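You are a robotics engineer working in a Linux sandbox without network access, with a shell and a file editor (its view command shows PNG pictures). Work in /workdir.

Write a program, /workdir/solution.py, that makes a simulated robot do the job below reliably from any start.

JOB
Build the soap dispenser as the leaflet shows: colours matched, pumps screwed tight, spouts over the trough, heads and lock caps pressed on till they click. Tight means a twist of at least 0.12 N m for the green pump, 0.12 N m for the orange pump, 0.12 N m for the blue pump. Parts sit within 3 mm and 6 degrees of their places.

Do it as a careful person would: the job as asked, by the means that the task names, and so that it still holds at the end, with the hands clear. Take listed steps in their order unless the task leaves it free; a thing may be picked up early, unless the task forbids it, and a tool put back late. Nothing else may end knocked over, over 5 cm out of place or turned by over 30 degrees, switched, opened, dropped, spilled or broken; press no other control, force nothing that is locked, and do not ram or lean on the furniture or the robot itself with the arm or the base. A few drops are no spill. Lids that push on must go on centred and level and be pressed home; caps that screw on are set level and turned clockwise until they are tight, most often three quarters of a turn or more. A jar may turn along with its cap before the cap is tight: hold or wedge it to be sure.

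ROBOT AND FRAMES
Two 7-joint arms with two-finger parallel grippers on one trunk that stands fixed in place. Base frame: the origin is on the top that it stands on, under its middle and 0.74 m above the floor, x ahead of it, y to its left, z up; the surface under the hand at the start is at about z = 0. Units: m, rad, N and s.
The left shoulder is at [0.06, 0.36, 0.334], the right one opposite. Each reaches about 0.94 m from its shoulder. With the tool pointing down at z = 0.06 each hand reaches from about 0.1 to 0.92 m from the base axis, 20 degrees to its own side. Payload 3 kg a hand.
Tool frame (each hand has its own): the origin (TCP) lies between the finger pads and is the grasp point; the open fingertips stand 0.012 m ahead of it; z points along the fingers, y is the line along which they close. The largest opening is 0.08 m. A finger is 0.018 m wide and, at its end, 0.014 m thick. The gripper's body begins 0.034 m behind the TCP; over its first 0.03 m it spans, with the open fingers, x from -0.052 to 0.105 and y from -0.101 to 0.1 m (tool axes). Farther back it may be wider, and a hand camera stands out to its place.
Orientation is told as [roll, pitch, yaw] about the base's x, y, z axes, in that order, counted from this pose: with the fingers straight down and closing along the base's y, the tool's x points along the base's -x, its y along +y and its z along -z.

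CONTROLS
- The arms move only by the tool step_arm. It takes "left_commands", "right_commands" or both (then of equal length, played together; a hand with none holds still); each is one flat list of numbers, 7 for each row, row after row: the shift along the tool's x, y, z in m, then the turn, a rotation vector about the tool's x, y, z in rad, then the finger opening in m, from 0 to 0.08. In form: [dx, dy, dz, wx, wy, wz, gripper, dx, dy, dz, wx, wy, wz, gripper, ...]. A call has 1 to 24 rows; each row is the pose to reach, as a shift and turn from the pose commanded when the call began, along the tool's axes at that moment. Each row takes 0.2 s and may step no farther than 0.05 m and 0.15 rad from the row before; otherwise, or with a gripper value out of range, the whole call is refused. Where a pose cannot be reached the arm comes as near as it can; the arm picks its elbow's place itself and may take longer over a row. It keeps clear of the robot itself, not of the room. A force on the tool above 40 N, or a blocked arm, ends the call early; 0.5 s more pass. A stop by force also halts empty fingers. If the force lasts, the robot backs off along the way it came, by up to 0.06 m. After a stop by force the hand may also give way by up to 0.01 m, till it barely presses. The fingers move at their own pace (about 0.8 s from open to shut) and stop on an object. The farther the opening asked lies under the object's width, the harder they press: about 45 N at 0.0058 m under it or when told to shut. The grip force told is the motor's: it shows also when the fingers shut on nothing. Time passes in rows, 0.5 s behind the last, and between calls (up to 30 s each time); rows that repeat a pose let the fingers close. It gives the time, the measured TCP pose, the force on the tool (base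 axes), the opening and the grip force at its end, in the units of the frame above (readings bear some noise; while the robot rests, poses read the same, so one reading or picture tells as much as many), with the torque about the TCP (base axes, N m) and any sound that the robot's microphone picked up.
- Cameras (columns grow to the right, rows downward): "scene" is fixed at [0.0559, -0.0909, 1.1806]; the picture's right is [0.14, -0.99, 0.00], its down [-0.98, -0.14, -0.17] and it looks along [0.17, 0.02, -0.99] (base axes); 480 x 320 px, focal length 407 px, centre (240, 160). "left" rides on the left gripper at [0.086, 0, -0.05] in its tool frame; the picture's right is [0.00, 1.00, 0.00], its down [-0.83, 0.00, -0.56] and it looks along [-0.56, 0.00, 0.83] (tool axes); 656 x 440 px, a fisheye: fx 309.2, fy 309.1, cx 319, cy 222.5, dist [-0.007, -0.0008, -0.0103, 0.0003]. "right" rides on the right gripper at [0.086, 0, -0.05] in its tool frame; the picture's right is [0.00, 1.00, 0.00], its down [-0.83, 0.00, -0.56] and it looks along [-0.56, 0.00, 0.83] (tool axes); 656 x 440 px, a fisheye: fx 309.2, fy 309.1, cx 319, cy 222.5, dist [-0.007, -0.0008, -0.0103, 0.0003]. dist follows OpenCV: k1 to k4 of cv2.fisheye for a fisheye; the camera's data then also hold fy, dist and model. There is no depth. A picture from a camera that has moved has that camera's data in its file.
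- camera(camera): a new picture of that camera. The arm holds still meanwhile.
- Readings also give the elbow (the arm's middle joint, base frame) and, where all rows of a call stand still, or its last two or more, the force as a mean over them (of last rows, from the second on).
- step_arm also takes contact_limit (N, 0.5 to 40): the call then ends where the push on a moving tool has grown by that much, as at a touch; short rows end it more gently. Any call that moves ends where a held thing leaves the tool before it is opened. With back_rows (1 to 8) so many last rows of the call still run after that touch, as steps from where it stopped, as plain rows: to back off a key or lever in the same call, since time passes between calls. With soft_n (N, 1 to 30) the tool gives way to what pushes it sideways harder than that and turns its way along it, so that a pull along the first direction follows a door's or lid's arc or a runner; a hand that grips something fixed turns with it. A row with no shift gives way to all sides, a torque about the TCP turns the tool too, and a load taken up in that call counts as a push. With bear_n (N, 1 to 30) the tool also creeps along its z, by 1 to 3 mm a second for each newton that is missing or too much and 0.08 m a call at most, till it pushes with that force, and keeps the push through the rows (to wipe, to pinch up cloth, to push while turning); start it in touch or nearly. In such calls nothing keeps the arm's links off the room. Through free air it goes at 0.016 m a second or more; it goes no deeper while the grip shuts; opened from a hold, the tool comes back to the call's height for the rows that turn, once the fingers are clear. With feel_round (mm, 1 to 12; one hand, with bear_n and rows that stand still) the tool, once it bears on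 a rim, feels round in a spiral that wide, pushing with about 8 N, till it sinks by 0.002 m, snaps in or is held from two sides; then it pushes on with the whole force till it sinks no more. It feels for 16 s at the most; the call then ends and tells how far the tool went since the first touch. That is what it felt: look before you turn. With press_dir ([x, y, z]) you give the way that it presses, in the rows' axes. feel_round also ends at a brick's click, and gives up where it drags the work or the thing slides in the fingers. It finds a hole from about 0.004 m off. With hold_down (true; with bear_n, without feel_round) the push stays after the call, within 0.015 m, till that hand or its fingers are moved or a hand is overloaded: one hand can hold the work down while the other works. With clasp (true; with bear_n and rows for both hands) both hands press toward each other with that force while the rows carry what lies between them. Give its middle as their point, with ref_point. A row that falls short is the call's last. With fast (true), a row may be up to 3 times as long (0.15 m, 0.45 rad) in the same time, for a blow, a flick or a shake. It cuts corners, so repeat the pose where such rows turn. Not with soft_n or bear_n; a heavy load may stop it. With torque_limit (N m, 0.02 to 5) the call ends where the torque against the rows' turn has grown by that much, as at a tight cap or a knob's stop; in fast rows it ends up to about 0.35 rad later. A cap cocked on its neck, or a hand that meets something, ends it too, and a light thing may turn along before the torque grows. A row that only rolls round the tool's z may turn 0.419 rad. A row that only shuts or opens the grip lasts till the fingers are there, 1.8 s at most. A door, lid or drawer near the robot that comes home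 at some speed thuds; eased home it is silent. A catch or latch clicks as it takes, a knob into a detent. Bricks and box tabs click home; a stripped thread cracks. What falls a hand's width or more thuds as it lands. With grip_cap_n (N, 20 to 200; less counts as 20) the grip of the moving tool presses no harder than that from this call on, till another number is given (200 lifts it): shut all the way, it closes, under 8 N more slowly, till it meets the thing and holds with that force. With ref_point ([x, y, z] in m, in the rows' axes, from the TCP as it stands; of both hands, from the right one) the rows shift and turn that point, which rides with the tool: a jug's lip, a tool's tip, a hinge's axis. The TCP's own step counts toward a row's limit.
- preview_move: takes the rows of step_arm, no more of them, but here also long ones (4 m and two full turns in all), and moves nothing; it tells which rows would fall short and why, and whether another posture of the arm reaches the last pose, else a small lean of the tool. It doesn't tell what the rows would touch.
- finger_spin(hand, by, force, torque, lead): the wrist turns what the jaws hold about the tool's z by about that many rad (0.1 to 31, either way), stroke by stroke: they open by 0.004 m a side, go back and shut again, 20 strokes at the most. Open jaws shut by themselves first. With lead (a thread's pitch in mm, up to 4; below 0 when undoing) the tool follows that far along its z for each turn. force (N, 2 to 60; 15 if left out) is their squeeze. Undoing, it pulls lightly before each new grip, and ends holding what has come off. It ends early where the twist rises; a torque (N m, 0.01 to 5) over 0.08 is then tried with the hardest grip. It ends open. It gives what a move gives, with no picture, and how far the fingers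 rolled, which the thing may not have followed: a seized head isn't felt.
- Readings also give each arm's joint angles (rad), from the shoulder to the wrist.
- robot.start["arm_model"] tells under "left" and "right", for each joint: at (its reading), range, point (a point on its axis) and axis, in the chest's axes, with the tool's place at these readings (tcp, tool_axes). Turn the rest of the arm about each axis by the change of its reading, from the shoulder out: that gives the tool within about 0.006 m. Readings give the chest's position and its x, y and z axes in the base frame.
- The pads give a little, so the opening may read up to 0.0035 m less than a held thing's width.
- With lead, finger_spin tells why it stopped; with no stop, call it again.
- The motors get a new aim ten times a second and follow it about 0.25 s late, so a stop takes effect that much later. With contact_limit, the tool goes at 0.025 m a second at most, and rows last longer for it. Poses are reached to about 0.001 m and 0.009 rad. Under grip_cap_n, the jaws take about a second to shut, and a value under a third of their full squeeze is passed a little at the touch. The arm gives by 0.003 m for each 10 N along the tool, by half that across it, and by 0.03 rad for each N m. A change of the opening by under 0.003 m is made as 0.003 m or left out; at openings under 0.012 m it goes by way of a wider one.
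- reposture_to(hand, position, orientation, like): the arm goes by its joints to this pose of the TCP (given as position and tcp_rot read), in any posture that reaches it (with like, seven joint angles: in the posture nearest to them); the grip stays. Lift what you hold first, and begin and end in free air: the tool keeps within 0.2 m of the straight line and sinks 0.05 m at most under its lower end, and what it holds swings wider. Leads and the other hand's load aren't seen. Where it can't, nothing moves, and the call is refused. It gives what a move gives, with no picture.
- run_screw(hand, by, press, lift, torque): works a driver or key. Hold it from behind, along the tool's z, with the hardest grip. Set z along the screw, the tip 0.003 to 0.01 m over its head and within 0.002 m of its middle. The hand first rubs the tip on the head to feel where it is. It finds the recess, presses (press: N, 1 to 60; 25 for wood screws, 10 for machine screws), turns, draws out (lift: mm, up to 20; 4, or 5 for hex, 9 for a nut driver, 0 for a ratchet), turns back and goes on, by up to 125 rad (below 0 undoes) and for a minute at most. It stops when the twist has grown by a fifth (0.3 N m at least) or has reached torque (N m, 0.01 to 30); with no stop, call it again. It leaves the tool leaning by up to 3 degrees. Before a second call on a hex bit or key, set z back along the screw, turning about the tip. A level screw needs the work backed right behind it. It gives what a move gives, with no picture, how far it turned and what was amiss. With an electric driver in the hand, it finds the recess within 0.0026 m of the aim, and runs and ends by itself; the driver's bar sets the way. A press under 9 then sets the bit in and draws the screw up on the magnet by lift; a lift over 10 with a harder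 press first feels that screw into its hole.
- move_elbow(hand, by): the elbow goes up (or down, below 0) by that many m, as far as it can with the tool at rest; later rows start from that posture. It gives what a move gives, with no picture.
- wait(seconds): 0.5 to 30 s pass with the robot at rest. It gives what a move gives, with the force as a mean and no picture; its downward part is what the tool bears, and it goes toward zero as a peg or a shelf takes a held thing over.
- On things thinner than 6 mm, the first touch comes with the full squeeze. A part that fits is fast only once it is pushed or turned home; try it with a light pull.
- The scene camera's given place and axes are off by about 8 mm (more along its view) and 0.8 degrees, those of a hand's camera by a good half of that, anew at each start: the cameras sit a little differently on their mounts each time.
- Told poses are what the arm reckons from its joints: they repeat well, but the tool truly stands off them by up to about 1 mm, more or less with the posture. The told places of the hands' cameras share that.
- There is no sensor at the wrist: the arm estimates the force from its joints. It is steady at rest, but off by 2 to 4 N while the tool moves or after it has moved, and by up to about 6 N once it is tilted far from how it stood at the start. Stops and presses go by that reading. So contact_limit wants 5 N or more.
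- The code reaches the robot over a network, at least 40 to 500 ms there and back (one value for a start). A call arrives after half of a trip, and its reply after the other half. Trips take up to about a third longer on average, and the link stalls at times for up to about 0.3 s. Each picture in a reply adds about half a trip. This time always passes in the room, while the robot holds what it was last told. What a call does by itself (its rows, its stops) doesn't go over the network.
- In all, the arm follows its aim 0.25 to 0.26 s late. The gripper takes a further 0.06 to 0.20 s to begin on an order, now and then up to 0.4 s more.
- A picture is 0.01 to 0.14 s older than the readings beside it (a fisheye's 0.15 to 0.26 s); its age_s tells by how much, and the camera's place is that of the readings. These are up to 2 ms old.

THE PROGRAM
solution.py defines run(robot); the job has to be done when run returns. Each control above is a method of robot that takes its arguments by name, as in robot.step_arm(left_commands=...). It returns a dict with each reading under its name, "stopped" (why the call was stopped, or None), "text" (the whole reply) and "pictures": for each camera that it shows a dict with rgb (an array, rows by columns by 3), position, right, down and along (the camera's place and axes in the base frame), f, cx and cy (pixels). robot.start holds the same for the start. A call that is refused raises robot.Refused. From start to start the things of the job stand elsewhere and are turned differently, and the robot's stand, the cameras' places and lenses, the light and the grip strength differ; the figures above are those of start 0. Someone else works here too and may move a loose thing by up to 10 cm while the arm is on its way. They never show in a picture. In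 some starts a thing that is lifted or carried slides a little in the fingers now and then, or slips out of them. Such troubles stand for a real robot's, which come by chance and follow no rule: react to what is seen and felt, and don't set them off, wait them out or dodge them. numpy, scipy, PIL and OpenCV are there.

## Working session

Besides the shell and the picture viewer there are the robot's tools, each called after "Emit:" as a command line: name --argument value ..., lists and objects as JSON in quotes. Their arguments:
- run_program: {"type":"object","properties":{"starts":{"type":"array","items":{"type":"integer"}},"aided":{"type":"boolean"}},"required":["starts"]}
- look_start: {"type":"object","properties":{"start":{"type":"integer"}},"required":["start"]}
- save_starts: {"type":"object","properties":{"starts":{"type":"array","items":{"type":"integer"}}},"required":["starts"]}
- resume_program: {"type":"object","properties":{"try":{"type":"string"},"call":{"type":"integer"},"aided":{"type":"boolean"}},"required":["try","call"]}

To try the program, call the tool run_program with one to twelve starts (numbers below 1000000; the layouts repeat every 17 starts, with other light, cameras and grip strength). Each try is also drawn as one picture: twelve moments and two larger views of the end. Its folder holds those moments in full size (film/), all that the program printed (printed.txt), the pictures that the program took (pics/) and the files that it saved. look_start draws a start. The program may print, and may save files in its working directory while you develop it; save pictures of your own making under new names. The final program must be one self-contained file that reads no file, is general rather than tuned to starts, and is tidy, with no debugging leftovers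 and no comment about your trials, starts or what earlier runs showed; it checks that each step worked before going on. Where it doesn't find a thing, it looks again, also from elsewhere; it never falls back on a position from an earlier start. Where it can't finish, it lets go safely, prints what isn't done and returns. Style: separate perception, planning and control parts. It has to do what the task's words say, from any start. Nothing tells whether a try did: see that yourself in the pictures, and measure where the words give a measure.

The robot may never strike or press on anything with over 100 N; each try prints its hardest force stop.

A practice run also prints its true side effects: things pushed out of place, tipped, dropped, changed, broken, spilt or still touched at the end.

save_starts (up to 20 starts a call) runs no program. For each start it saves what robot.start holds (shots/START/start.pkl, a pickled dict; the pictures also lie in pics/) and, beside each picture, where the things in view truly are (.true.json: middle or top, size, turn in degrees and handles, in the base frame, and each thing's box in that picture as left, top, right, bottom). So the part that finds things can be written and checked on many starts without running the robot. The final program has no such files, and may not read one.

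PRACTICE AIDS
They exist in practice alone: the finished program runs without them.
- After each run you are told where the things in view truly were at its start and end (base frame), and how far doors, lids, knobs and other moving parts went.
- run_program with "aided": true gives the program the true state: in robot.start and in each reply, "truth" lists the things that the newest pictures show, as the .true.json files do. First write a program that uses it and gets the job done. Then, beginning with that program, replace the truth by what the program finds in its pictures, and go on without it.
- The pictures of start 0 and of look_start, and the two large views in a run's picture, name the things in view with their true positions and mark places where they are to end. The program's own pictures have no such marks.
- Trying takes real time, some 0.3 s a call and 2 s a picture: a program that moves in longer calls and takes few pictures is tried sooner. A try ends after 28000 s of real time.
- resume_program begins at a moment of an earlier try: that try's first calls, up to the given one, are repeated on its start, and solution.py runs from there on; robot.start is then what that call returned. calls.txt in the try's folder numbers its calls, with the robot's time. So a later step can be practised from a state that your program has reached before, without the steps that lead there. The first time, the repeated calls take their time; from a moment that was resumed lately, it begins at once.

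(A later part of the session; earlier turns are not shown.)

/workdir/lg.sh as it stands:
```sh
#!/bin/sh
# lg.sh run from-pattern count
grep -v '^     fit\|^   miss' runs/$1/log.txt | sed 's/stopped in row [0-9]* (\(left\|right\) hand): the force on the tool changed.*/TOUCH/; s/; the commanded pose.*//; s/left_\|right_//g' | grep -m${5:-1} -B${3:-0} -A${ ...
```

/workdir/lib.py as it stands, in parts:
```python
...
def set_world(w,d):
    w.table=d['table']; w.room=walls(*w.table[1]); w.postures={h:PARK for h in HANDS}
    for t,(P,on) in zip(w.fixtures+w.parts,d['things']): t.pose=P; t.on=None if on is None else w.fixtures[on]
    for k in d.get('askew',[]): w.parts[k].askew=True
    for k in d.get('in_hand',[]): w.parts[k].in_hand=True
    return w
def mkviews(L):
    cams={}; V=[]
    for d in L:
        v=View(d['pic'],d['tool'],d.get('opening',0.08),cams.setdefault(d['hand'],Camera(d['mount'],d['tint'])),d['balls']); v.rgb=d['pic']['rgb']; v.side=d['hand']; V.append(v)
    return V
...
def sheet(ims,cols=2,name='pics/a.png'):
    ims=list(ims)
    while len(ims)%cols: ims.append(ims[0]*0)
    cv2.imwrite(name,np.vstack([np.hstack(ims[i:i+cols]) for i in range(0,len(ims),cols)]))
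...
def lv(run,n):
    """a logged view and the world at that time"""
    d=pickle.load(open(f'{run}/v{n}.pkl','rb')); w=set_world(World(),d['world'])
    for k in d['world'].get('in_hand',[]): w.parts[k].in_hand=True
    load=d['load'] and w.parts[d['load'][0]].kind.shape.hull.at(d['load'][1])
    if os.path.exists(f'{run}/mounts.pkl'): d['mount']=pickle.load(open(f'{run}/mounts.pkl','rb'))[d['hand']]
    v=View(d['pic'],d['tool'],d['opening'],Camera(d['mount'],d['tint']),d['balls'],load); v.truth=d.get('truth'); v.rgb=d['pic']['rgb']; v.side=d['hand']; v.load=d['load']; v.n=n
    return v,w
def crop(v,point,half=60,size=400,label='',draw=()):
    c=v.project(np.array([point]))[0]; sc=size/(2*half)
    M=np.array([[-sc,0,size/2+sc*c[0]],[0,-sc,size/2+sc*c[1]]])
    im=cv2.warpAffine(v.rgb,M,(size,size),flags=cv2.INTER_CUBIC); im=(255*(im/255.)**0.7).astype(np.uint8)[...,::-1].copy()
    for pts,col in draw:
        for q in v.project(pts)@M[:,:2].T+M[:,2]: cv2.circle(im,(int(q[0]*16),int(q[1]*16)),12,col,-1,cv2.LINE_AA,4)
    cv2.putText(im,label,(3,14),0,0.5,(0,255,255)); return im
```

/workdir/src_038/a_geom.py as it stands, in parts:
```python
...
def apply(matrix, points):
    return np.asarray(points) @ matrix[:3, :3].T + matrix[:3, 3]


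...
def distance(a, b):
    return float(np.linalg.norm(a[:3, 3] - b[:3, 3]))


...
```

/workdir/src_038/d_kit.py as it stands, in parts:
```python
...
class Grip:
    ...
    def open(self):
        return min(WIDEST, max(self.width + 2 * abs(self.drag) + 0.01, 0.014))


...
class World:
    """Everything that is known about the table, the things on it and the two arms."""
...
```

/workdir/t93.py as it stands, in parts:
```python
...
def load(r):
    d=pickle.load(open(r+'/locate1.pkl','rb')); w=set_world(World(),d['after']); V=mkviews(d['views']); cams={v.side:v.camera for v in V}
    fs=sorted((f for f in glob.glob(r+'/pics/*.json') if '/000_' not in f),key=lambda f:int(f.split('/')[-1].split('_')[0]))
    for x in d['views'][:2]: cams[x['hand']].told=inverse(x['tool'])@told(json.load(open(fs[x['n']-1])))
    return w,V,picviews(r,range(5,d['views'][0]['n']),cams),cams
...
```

```bash
cd /workdir && W=170 ./lg.sh 038_start71 "fingers missed" 16 9 1; echo; W=170 ./lg.sh 038_start69 "fingers missed" 22 4 1; grep -h "stand 3.0" runs/038_*/log.txt | awk '{print $NF}' | sort -n | head -24 | tr '\n' ' '
```

```text
   recovered t=527.0 cpu=168
== t=527.0 cpu=199 take blue name plate right grip#45 2.2+0.5+0.8 RELAY [180.0 170.0 0.0|-0.0 -0.0 -135.0]
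       blue name plate True T[-0.5, -0.7, 0.0] yaw-0.9 tilt12/0
       blue name plate True T[-0.7, -0.7, 0.0] yaw-1.1 tilt12/0
   took True w=0.0428
   hand v80 before T[0.6, -0.1, -2.9] yaw-0.1 tilt9/0 after T[0.6, 1.4, 0.1] yaw-0.1 tilt9/0 d=[-0.0 -1.4 -3.0|0.0 0.0 0.0]
   hand v81 before T[0.3, 1.5, 0.6] yaw-0.2 tilt9/0 after T[0.3, 1.4, 0.7] yaw-0.2 tilt9/0 d=[-0.0 0.1 -0.1|-0.0 0.0 -0.0]
     t=598.3 z=27.3 F=[ 1.3 -1.6 -2.7] Tz=-0.04 w=0.0428  TOUCH
!! blue name plate: the blue name plate did not stay as it was put
== t=604.4 recover False
   fallen blue name plate [160.8 189.6 3.2|-43.4 104.9 -97.0] 0.92/770 askew=True T[0.4, 0.0, 0.2] yaw-0.3 tilt90/94
locate 4 18 doubt [] moved []
   recovered t=676.9 cpu=216
== t=676.9 cpu=247 take blue name plate right grip#63 4.5+0.3+0.9 RELAY [540.0 -710.0 2.0|84.9 35.2 35.2]
       blue name plate True T[-0.4, 3.5, -0.4] yaw0.0 tilt90/83
       blue name plate True T[-0.6, 3.3, -0.1] yaw-0.4 tilt90/81
!! blue name plate: the fingers missed it
== t=722.3 recover True
   fallen blue name plate [161.0 190.0 2.0|84.8 35.4 35.4] 0.82/737 askew=False T[-0.8, -0.0, 0.3] yaw-0.3 tilt90/90
locate 5 17 doubt [] moved []
   recovered t=804.1 cpu=262
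== t=804.1 cpu=296 take blue name plate right grip#54 4.0+0.5+0.3 RELAY [540.0 -710.0 2.0|-41.8 100.8 -100.8]
       blue name plate True T[0.4, -0.0, 0.1] yaw0.5 tilt90/90
       blue name plate True T[0.2, -0.0, 0.1] yaw0.1 tilt90/90
   took True w=0.0428
   hand v122 before T[-1.0, 0.6, -0.4] yaw-0.2 tilt90/90 after T[-1.0, 1.3, -1.6] yaw-0.2 tilt90/90 d=[-0.0 -0.7 1.2|-0.0 0.0 0.0]

       orange name plate True T[0.2, 1.8, 2.9] yaw-0.2 tilt112/114
   took True w=0.0427
   hand v99 before T[0.5, 2.0, 2.1] yaw0.8 tilt88/90 after T[0.5, 0.5, -0.1] yaw0.8 tilt88/90 d=[0.0 1.5 2.2|0.0 0.0 -0.0]
   hand v100 before T[-0.8, -0.0, -0.3] yaw0.8 tilt88/90 after T[-0.8, -0.1, -0.2] yaw0.8 tilt88/90 d=[0.0 0.0 -0.0|-0.0 0.0 0.0]
     t=904.1 z=17.0 F=[ 1.5 -0.4  1.5] Tz=-0.18 w=0.0427  TOUCH
       orange name plate True T[0.2, 0.0, 0.2] yaw-0.4 tilt90/90
== t=909.4 cpu=504 take orange name plate right grip#46 2.2+0.8+0.5 RELAY [300.0 -260.0 0.0|0.0 0.0 90.0]
       orange name plate True T[-0.2, 0.0, 0.8] yaw-0.6 tilt90/90
       orange name plate True T[0.1, 0.0, 0.8] yaw-0.6 tilt90/90
     t=949.0 z=14.7 F=[-0.7  1.5  0.9] Tz=-0.05 w=0.0536  TOUCH
   took True w=0.0427
   hand v104 before T[0.2, 0.0, 0.2] yaw0.1 tilt0/0 after T[0.2, -0.0, -0.4] yaw0.1 tilt0/0 d=[-0.0 0.1 0.5|0.0 0.0 -0.0]
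   hand v105 before T[-0.0, -0.4, -0.2] yaw0.1 tilt0/0 after T[-0.0, -0.5, -0.3] yaw0.1 tilt0/0 d=[-0.0 0.0 0.2|0.0 0.0 -0.0]
     t=974.9 z=28.1 F=[ 0.1  2.8 -0.1] Tz=0.10 w=0.0427  TOUCH
!! orange name plate: the orange name plate did not stay as it was put
== t=981.5 recover False
   fallen orange name plate [267.6 -258.2 1.6|68.8 69.7 69.5] 0.54/667 askew=True T[-2.0, 0.4, 0.4] yaw-0.5 tilt90/90
locate 5 18 doubt [] moved []
   recovered t=1065.0 cpu=529
== t=1065.0 cpu=544 take orange name plate left grip#-1 4.5+0.1+0.2 RELAY [500.0 660.0 2.0|0.0 127.3 127.3]
       orange name plate True T[2.4, 0.3, -2.8] yaw-0.1 tilt90/90
       orange name plate True T[1.4, 0.2, -2.5] yaw-0.3 tilt90/89
!! orange name plate: the fingers missed it
== t=1112.1 recover True
   ** v127 orange name plate [ 0.284 -0.26   0.002] -> [ 0.289 -0.259  0.002] yaw -90.0->-89.0 tilt 90
   fallen orange name plate [302.3 -257.5 2.0|69.7 -68.6 -68.6] 0.57/644 askew=False T[1.3, -0.0, -2.6] yaw0.1 tilt90/90
locate 6 18 doubt ['green pump'] moved []
0.00/0 0.00/0 0.10/3837 0.11/2959 0.11/4290 0.12/2778 0.12/3571 0.12/4386 0.16/4521 0.18/4165 0.19/3725 0.26/104 0.34/117 0.37/1289 0.45/63 0.46/1554 0.47/1320 0.48/1501 0.48/1609 0.48/1672 0.48/1715 0.48/946 0.49/1598 0.49/1713 
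```

```bash
cd /workdir && sed -n 645,800p runs/038_start73/log.txt | grep -v '^   miss' | sed 's/stopped in row [0-9]* (\(left\|right\) hand): the force on the tool changed.*/TOUCH/; s/; the commanded pose.*//' | grep -v "fit v.* stand\|fit v.* pump 0.7\|stand True\|pump True" | cut -c1-150 | head -90
```

```text
!! blue pump head: the blue pump head has slipped out of the fingers
== t=2095.7 recover False
   ** v220 blue pump head [ 0.487 -0.315  0.01 ] -> [ 0.609 -0.472  0.01 ] yaw -133.0->-122.0 tilt 180
   fallen blue pump head [592.0 -462.0 0.0|0.0 0.0 54.1] 0.62/655 askew=False T[1.9, 0.9, 0.0] yaw-176.1 tilt180/0
locate 8 18 doubt [] moved ['blue pump head[592.0 -462.0 0.0|0.0 0.0 54.1]']
   recovered t=2194.4 cpu=313
== t=2194.4 cpu=313 take blue pump head right grip#11 0.3+0.1+0.8 
     fit v238 blue pump head 3.0 [-0.1 0.3 0.3|0.0 0.0 4.9] 0.72/172
     fit v238 blue pump head 1.0 [-0.0 0.0 0.3|0.0 0.0 0.0] 0.74/171
       blue pump head True T[0.3, 0.5, 0.0] yaw179.0 tilt180/0
     fit v239 blue pump head 1.0 [0.3 -0.4 0.7|0.0 0.0 -1.9] 0.62/155
     fit v238 blue pump head 3.0 [0.0 -0.0 0.3|0.0 0.0 -0.0] 0.75/171
     fit v238 blue pump head 1.0 [-0.0 -0.0 0.3|0.0 0.0 0.0] 0.74/171
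     fit v239 blue pump head 1.0 [0.1 0.2 1.1|0.0 0.0 -0.6] 0.65/327
     fit v238 blue pump head 3.0 [0.5 4.1 -0.3|0.0 0.0 -0.2] 0.63/164
     fit v238 blue pump head 1.0 [0.0 0.1 -0.2|0.0 0.0 -0.0] 0.66/164
     fit v239 blue pump head 1.0 [-0.3 0.2 -0.8|0.0 0.0 0.4] 0.44/323
     fit v238 blue pump head 3.0 [0.0 0.2 -5.0|-8.5 -1.0 -0.4] 0.71/157
     fit v238 blue pump head 1.0 [0.2 -0.1 -0.1|-0.6 -0.3 -0.2] 0.71/159
     fit v239 blue pump head 1.0 [0.2 0.8 1.3|0.6 0.5 -0.7] 0.59/315
     fit v239 blue pump head 1.0 [0.0 0.0 1.1|0.0 0.0 -0.0] 0.64/327
       blue pump head True T[0.3, 0.3, 0.0] yaw179.6 tilt180/0
   took True w=0.0222
     fit v240 blue pump head 0.5 [0.1 -0.5 0.6|-0.0 0.0 0.0] 0.00/51
     fit v240 blue pump head 0.5 [0.1 -0.5 0.6|-0.0 0.0 0.1] 0.00/52
   hand v240 before T[-0.2, 0.7, 0.0] yaw-179.8 tilt180/0 after T[-0.2, 0.7, 0.0] yaw-179.8 tilt180/0 d=[0.0 -0.0 0.0|-0.0 0.0 0.0]
     fit v241 blue pump head 0.5 [0.1 -0.8 0.9|-0.0 0.0 0.0] 0.19/51
     fit v241 blue pump head 0.5 [0.1 -0.8 1.0|-0.0 0.0 3.6] 0.23/57
   hand v241 before T[0.2, 0.3, 0.1] yaw179.7 tilt180/0 after T[0.2, 0.3, 0.1] yaw179.7 tilt180/0 d=[0.0 -0.0 0.0|-0.0 0.0 0.0]
     t=2259.7 z=153.2 F=[ 0.8 -1.2  1.5] Tz=-0.05 w=0.0222  TOUCH
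   touch [-0.7 -0.2 9.5|0.1 0.1 -0.2] short=0
!! blue pump head: it does not go into its seat
== t=2283.9 recover True
   seek True [203.2 -85.9 0.0|0.0 0.0 -60.4] T[-0.9, 0.3, 0.5] yaw0.4 tilt0/0
     fit v245 blue pump head 0.5 [0.0 -0.4 0.4|-0.0 -0.0 0.0] 0.00/51
     fit v245 blue pump head 0.5 [0.2 -0.4 0.4|-0.0 -0.0 3.7] 0.05/58
   hand v245 before T[-0.1, 0.5, 0.9] yaw179.9 tilt179/0 after T[-0.1, 0.5, 0.9] yaw179.9 tilt179/0 d=[0.0 0.0 -0.0|0.0 -0.0 0.0]
     fit v246 blue pump head 0.5 [0.0 0.0 -0.1|-0.0 0.0 -0.0] 0.04/59
     fit v246 blue pump head 0.5 [-0.1 -0.2 0.2|0.0 0.0 -4.2] 0.07/59
   hand v246 before T[0.6, 0.9, 0.4] yaw179.9 tilt179/0 after T[0.6, 0.9, 0.4] yaw179.9 tilt179/0 d=[-0.0 0.0 -0.0|0.0 0.0 -0.0]
     t=2322.2 z=16.2 F=[-0.5 -0.8  1.4] Tz=0.13 w=0.0222  TOUCH
     fit v247 blue pump head 3.0 [0.4 -1.0 0.5|0.0 0.0 -0.6] 0.60/158
     fit v247 blue pump head 1.0 [0.0 -0.0 0.5|0.0 0.0 -0.0] 0.60/158
       blue pump head True T[-0.2, 1.5, 0.0] yaw-179.3 tilt180/0
locate 9 14 doubt [] moved []
   recovered t=2389.4 cpu=325
== t=2389.4 cpu=326 take blue pump head right grip#1 0.3+0.1+0.7 
     fit v262 blue pump head 3.0 [0.4 0.7 0.2|0.0 0.0 6.9] 0.69/218
     fit v262 blue pump head 1.0 [0.0 0.0 0.2|0.0 0.0 0.0] 0.69/218
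       blue pump head True T[-0.5, 0.8, 0.0] yaw-179.0 tilt180/0
     fit v263 blue pump head 1.0 [-0.3 0.6 0.5|0.0 0.0 1.2] 0.69/180
     fit v262 blue pump head 3.0 [-0.0 -0.0 0.2|0.0 0.0 0.0] 0.69/218
     fit v262 blue pump head 1.0 [0.0 0.0 0.2|0.0 0.0 -0.0] 0.69/218
     fit v263 blue pump head 1.0 [-0.2 0.2 0.7|0.0 0.0 0.9] 0.66/399
     fit v262 blue pump head 3.0 [-0.3 -2.1 -0.2|0.0 0.0 -0.0] 0.74/216
     fit v262 blue pump head 1.0 [-0.0 -0.0 -0.2|0.0 0.0 0.0] 0.71/216
     fit v263 blue pump head 1.0 [-0.1 -0.3 -0.7|0.0 0.0 0.5] 0.63/373
     fit v262 blue pump head 3.0 [0.3 4.0 2.8|-0.9 -2.6 1.1] 0.74/206
     fit v262 blue pump head 1.0 [0.0 0.0 0.2|0.0 0.1 -0.1] 0.75/206
     fit v263 blue pump head 1.0 [0.2 -0.2 -1.0|-0.9 -1.0 0.6] 0.56/351
     fit v263 blue pump head 1.0 [-0.0 0.0 0.7|0.0 0.0 0.0] 0.65/399
       blue pump head True T[-0.7, 0.6, 0.0] yaw-179.9 tilt180/0
   took True w=0.0222
     fit v264 blue pump head 0.5 [0.1 0.5 0.5|0.1 0.1 -0.1] 0.44/112
     fit v264 blue pump head 0.5 [0.1 0.5 0.5|0.0 0.0 -0.2] 0.43/112
   hand v264 before T[-0.6, -0.0, 0.6] yaw179.2 tilt180/0 after T[-0.6, -0.0, 0.6] yaw179.3 tilt180/0 d=[-0.0 -0.0 0.0|-0.0 -0.0 -0.1]
     fit v265 blue pump head 0.5 [0.0 0.7 0.7|0.4 0.0 -0.1] 0.46/112
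     fit v265 blue pump head 0.5 [0.1 0.7 0.7|0.4 0.0 -0.1] 0.47/114
   hand v265 before T[0.2, -0.2, -0.2] yaw179.3 tilt180/0 after T[0.3, -0.2, -0.2] yaw179.4 tilt180/0 d=[-0.0 -0.0 0.0|-0.0 -0.0 -0.1]
     t=2434.5 z=153.2 F=[-0.5 -0.8  0.6] Tz=-0.01 w=0.0222  TOUCH
   touch [-0.7 -0.7 9.7|0.1 0.0 0.3] short=0
!! blue pump head: it does not go into its seat
== t=2458.6 recover False
!! a view is left out: the right arm finds no free path
   seek True [202.6 -85.2 0.0|0.0 0.0 -60.5] T[0.0, 0.4, 0.5] yaw0.5 tilt0/0
   recovered t=2485.4 cpu=352
     fit v268 blue pump head 0.5 [0.1 0.8 0.7|0.3 0.0 -0.0] 0.55/111
     fit v268 blue pump head 0.5 [0.2 0.8 0.7|0.3 0.0 -0.1] 0.53/111
   hand v268 before T[0.2, -0.3, 0.8] yaw179.5 tilt180/0 after T[0.2, -0.3, 0.8] yaw179.5 tilt180/0 d=[-0.0 0.0 -0.0|0.0 0.0 -0.0]
     fit v269 blue pump head 0.5 [0.0 0.8 0.7|0.3 0.0 0.0] 0.45/110
     fit v269 blue pump head 0.5 [0.0 0.9 0.7|0.4 0.0 0.0] 0.45/110
   hand v269 before T[0.1, 0.1, 0.4] yaw179.4 tilt180/0 after T[0.1, 0.1, 0.4] yaw179.4 tilt180/0 d=[0.0 -0.0 0.0|-0.0 -0.0 0.0]
     t=2512.0 z=153.1 F=[ 1.1 -1.5  0.8] Tz=0.10 w=0.0222  TOUCH
   touch [-1.0 -0.6 9.6|-0.1 -0.0 -0.2] short=0
   seated [-1.1 0.8 8.1|0.1 0.1 -0.2] fast=False
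     t=2538.1 z=151.8 F=[ 0.1 -0.1 -1.2] Tz=0.01 w=0.0333 thud 
     fit v270 blue pump head 0.7 [-0.7 0.1 0.3|0.3 -24.4 -0.0] 0.20/175
   inseat v270 blue pump head False [-0.7 0.1 2.8|0.3 -24.4 -0.0] 0.20/175 T[-2.9, -65.5, -116.0] yaw146.2 tilt24/0
!! blue pump head: the blue pump head did not stay as it was put
== t=2543.7 recover True
```

```bash
cd /workdir && cat > t105.py <<'E'
from lib import *
ims=[]
for n in (238,239,262,263,247):
    v,w=lv('runs/038_start73',n); p=w.parts[15]
    ims.append(crop(v,apply(p.pose,(0,-0.018,0.01)),half=55 if n!=239 and n!=263 else 80,size=330,label=str(n)))
d=pickle.load(open('runs/038_start73/locate8.pkl','rb')); V=mkviews(d['views']); w=set_world(World(),d['after']); p=w.parts[15]
for v in sorted(V,key=lambda v:distance(v.pose,p.pose))[:3]: ims.append(crop(v,apply(p.pose,(0,-0.018,0.01)),half=45,size=330,label=f'{distance(v.pose,p.pose):.2f}'))
sheet(ims,4)
E
python3 t105.py; sed -n 1,195p src/b_shape.py | sed -n 95,195p; sed -n 1,150p src/e_view.py | sed -n 28,150p
```

```text
        count = max(16, round(2 * math.pi * radius * MM / self.spacing))
        angles = np.arange(count) * 2 * math.pi / count
        cos, sin, zero = np.cos(angles), np.sin(angles), np.zeros(count)
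        self._add(MM * np.c_[x + radius * cos, y + radius * sin, zero + z], np.c_[-sin, cos, zero])

    def rectangle(self, x, y, z, length, width):
        corners = [(x + i * length / 2, y + j * width / 2, z) for i, j in ((1, 1), (-1, 1), (-1, -1), (1, -1))]
        for a, b in zip(corners, corners[1:] + corners[:1]):
            self.line(a, b)
        return corners

    def solid(self, x, y, low, high, length, width):
        self.spans.append(MM * np.array([(x - length / 2, x + length / 2), (y - width / 2, y + width / 2), (low, high)]))
        return self

    def box(self, x, y, low, high, length, width):
        for a, b in zip(self.rectangle(x, y, low, length, width), self.rectangle(x, y, high, length, width)):
            self.line(a, b)
        return self.solid(x, y, low, high, length, width)

    def frame(self, x, y, low, high, length, width, wall):
        """Four walls round an opening of the given length and width."""
        for side in (-1, 1):
            self.solid(x + side * (length + wall) / 2, y, low, high, wall, width + 2 * wall)
            self.solid(x, y + side * (width + wall) / 2, low, high, length, wall)
        self.rectangle(x, y, high, length, width)
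        self.rectangle(x, y, high, length + 2 * wall, width + 2 * wall)
        return self

    def cylinder(self, x, y, low, high, radius, foot=True, plain=False):
        """An upright cylinder; a plain one does not have the colour of the thing."""
        self.cylinders.append(MM * np.array([x, y, radius, low, high]))
        self.plain.append(plain)
        for z in (low, high)[not foot:]:
            self.circle(x, y, z, radius)
        return self

    def hole(self, x, y, low, high, radius):
        self.holes.append(MM * np.array([x, y, radius, low]))
        self.circle(x, y, high, radius)
        return self

    def boxes(self):
        return Boxes.spanning(self.spans)

    def hull(self):
        """Boxes that cover the whole thing."""
        return Boxes.spanning(self.spans + [((x - r, x + r), (y - r, y + r), (low, high))
                                            for x, y, r, low, high in self.cylinders])

    def outline(self):
        """One box round the whole thing."""
        low, high = self.hull.bounds()
        return Boxes.spanning(np.c_[low.min(0), high.max(0)])

    def edges(self, eye):
        """Edge points and their tangents as seen from eye, the flanks of the cylinders included."""
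        points, tangents = [self.points], [self.tangents]
        for x, y, radius, low, high in self.cylinders:
            away = math.hypot(eye[0] - x, eye[1] - y)
            if away > 1.3 * radius:
                count = max(1, round((high - low) / self.spacing))
                heights = low + (np.arange(count) + 0.5) * (high - low) / count
                for side in (-1, 1):
                    angle = math.atan2(eye[1] - y, eye[0] - x) + side * math.acos(radius / away)
                    foot = (x + radius * math.cos(angle), y + radius * math.sin(angle))
                    points.append(np.c_[np.tile(foot, (count, 1)), heights])
                    tangents.append(np.tile((0.0, 0.0, 1.0), (count, 1)))
        return np.vstack(points), np.vstack(tangents)

    def cast(self, eye, rays):
        """Depth of the first surface that each ray meets, whether it faces up and whether it has the thing's colour."""
        def within_circle(x, y, radius):
            dx, dy = eye[0] - x, eye[1] - y
            a = rays[:, 0] ** 2 + rays[:, 1] ** 2 + 1e-12
            b = dx * rays[:, 0] + dy * rays[:, 1]
            square = b * b - a * (dx * dx + dy * dy - radius * radius)
            root = np.sqrt(np.maximum(square, 0))
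            return np.where(square > 0, (-b - root) / a, np.inf), np.where(square > 0, (-b + root) / a, -np.inf)

        def at_height(z):
            return (z - eye[2]) / (rays[:, 2] + 1e-12)

        crossings = [self.boxes.depths(eye, rays)]
        for x, y, radius, low, high in self.cylinders:
            enter, leave = within_circle(x, y, radius)
            first, last = np.sort([at_height(low), at_height(high)], axis=0)
            crossings.append((np.maximum(enter, first), np.minimum(leave, last), first >= enter))
        near, far, on_top = (np.vstack(column) for column in zip(*crossings))
        for x, y, radius, low in self.holes:
            enter, leave = within_circle(x, y, radius)
            leave = np.minimum(leave, np.where(at_height(low) > 0, at_height(low), np.inf))
            inside = (enter < near) & (near < leave)
            near, on_top = np.where(inside, leave, near), on_top & ~inside
        near = np.where((near < far) & (near > 0), near, np.inf)
        first, each = near.argmin(0), np.arange(len(rays))
        hit = np.isfinite(near[first, each])
        return near[first, each], hit & on_top[first, each], hit & ~np.array([False] * len(self.spans) + self.plain)[first]
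        return self.step * self.counts

    def at(self, pixels):
        flat, channels = pixels.reshape(-1, 2).astype(np.float32), self.counts.shape[2:]
        rows = np.resize(flat, (len(flat) // 1024 + 1, 1024, 2))
        counts = cv2.remap(self.counts, rows, None, cv2.INTER_LINEAR).reshape((-1,) + channels)
        return self.step * counts[:len(flat)].reshape(pixels.shape[:-1] + channels)


@dataclass(eq=False)
class Camera:
    """What is learnt about a hand camera: its pose in the tool's frame and the tint in which it shows the table."""
    mount: np.ndarray
    table_tint: np.ndarray


class View:
    """One picture of a hand camera, with the state of the robot and the boxes round its load at that moment."""

    def __init__(self, picture, tool, opening, camera, balls, load=None):
        self.size = np.array(picture["rgb"].shape[1::-1])
        self.focal = np.array([picture["f"], picture.get("fy", picture["f"])])
        self.centre = np.array([picture["cx"], picture["cy"]])
        self.distortion = picture["dist"]
        self.tool, self.camera, self.balls = tool, camera, balls
        self.hand = Boxes.joined([fingers(max(opening, 0.0085)).grown(1.5 * MM), PALM[:1]])     # leaves a slit to see a thin load
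        self.loaded_hand = Boxes.joined([fingers(opening).grown(1.5 * MM), PALM[:1]] + ([load.grown(MM)] if load else []))
        rgb = picture["rgb"].astype(np.float32) + 4
        self.image = Raster(cv2.GaussianBlur(16 * np.sqrt(rgb), (0, 0), 0.6))
        logs = np.log(cv2.GaussianBlur(rgb, (0, 0), 0.8))
        self.raw_tint = Raster(logs[..., ::2] - logs[..., 1:2])
        usual = cv2.medianBlur(cv2.cvtColor(picture["rgb"], cv2.COLOR_RGB2GRAY), 71)
        usual = np.log(np.maximum(usual, np.percentile(usual, 75), dtype=np.float32) + 4)
        self.glare = Raster(np.clip((logs[..., 1] - usual - 0.15) / 0.15, 0, 1))

    @property
    def pose(self):
        return self.tool @ self.camera.mount

    def likeness(self, pixels, name):
        """From 0 to 1: how well the pixels agree with a colour. Glare washes out any colour."""
        return np.maximum(likeness(self.raw_tint.at(pixels) - self.camera.table_tint, name), 0.6 * self.glare.at(pixels))

    def pixels(self, rays):
        """Where directions in the camera's frame lie in the fisheye picture."""
        radius = np.hypot(rays[..., 0], rays[..., 1]) + 1e-12
        angle = np.arctan2(radius, rays[..., 2])
        bent = angle * np.polyval([*self.distortion[::-1], 1], np.minimum(angle, 1.3) ** 2)
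        return rays[..., :2] * (bent / radius)[..., None] * self.focal + self.centre

    def project(self, points):
        return self.pixels(apply(inverse(self.pose), points))

    def within(self, pixels, border=4):
        return ((np.linalg.norm(pixels - self.centre, axis=-1) < 1.03 * self.focal[0] - border)
                & np.all((pixels > border) & (pixels < self.size - 1 - border), -1))

    def hidden(self, points, scenery=(), of_load=False):
        """Which points lie behind the robot or behind one of the things."""
        eye = self.pose[:3, 3]
        rays, depth = unit(points - eye), np.linalg.norm(points - eye, axis=1)
        near, far, _ = (self.hand if of_load else self.loaded_hand).at(self.tool).depths(eye, rays)
        hidden = np.any((near < far) & (near > 0) & (near < depth), 0)
        centres, radii = self.balls[:, :3] - eye, self.balls[:, 3]
        along = rays @ centres.T
        hidden |= np.any((along > radii) & (along < depth[:, None]) & (np.sum(centres ** 2, 1) - along ** 2 < radii ** 2), 1)
        for thing in scenery:
            near, far, _ = thing.kind.shape.outline.at(thing.pose).depths(eye, rays)
            crossing = np.flatnonzero((near[0] < np.minimum(far[0], depth)) & ~hidden)
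            if len(crossing):
                local = inverse(thing.pose)
                first = thing.kind.shape.cast(apply(local, eye), rays[crossing] @ local[:3, :3].T)[0]
                hidden[crossing] = first < depth[crossing] - 1.5 * MM
        return hidden

    def clear(self):
        """Mask of the pixels that show the room and not the robot or the rim of the lens."""
        pixels = 4.0 * np.stack(np.meshgrid(*map(np.arange, self.size // 4)), -1) + 1.5
        bent = (pixels - self.centre) / self.focal
        angle = np.linalg.norm(bent, axis=-1, keepdims=True)
        rays = np.concatenate([unit(bent) * np.sin(angle), np.cos(angle)], -1)
        clear = self.within(pixels) & ~self.hidden(apply(self.pose, 3 * rays.reshape(-1, 3))).reshape(pixels.shape[:2])
        return Raster(cv2.resize(ndimage.binary_erosion(clear).astype(np.float32), tuple(self.size)))

    def classes(self):
        """Each clear pixel's share in each of the tints, from 0 to 255."""
        tints = self.raw_tint.values - self.camera.table_tint.astype(np.float32)
        shares = {name: likeness(tints, name) for name in TINTS}
        shares["glare"] = shares["table"] * self.glare.values
        shares["table"] -= shares["glare"]
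        shares["known"] = np.zeros_like(shares["table"])
        shares = np.stack([shares[name] for name in CLASSES], -1)
        return (255 * self.clear.values[..., None] * shares / shares.sum(-1, keepdims=True)).astype(np.uint8)


class EdgeScan:
    """The picture's contrast across each visible edge point of a thing, over a range of pixels to both sides."""

    STEP = 0.5
    FAINT = 1.5

    def __init__(self, thing, place, view, scenery, reach):
        self.view = view
        shape, pixel = thing.kind.shape, 1 / view.focal[0]
        to_camera = inverse(view.pose) @ place
        eye = inverse(to_camera)[:3, 3]
        points, tangents = shape.edges(eye)
        depth, rays = np.linalg.norm(points - eye, axis=1), unit(points - eye)
        across = np.cross(rays, tangents)
        shown = (np.linalg.norm(across, axis=1) > 0.25) & view.within(view.pixels(apply(to_camera, points)))
        across = unit(across)
        depths, upward, coloured = np.swapaxes([shape.cast(eye, rays + side * pixel * across) for side in (1, -1)], 0, 1)
        outline = np.isinf(depths).any(0)
        beyond = np.minimum(depths, 9) - depth
        slant = 2 * MM + 0.012 * np.sqrt(depth)
        shown &= (beyond.min(0) > -slant) & (np.abs(beyond).min(0) < slant)
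        shown &= (upward[0] != upward[1]) | (coloured[0] != coloured[1]) | (np.abs(beyond[0] - beyond[1]) > slant)
        for side in (-1, 1):
            beside = points[shown] + side * 2 * pixel * (across * depth[:, None])[shown]
            shown[shown] = ~view.hidden(apply(place, beside), scenery, thing.in_hand)
        brighter = np.where(upward[0] != upward[1], upward[0] - upward[1], np.sign(beyond[1] - beyond[0]) * upward[0])
        brighter = (brighter * thing.kind.matte * ~outline * coloured.all(0))[shown, None]
```

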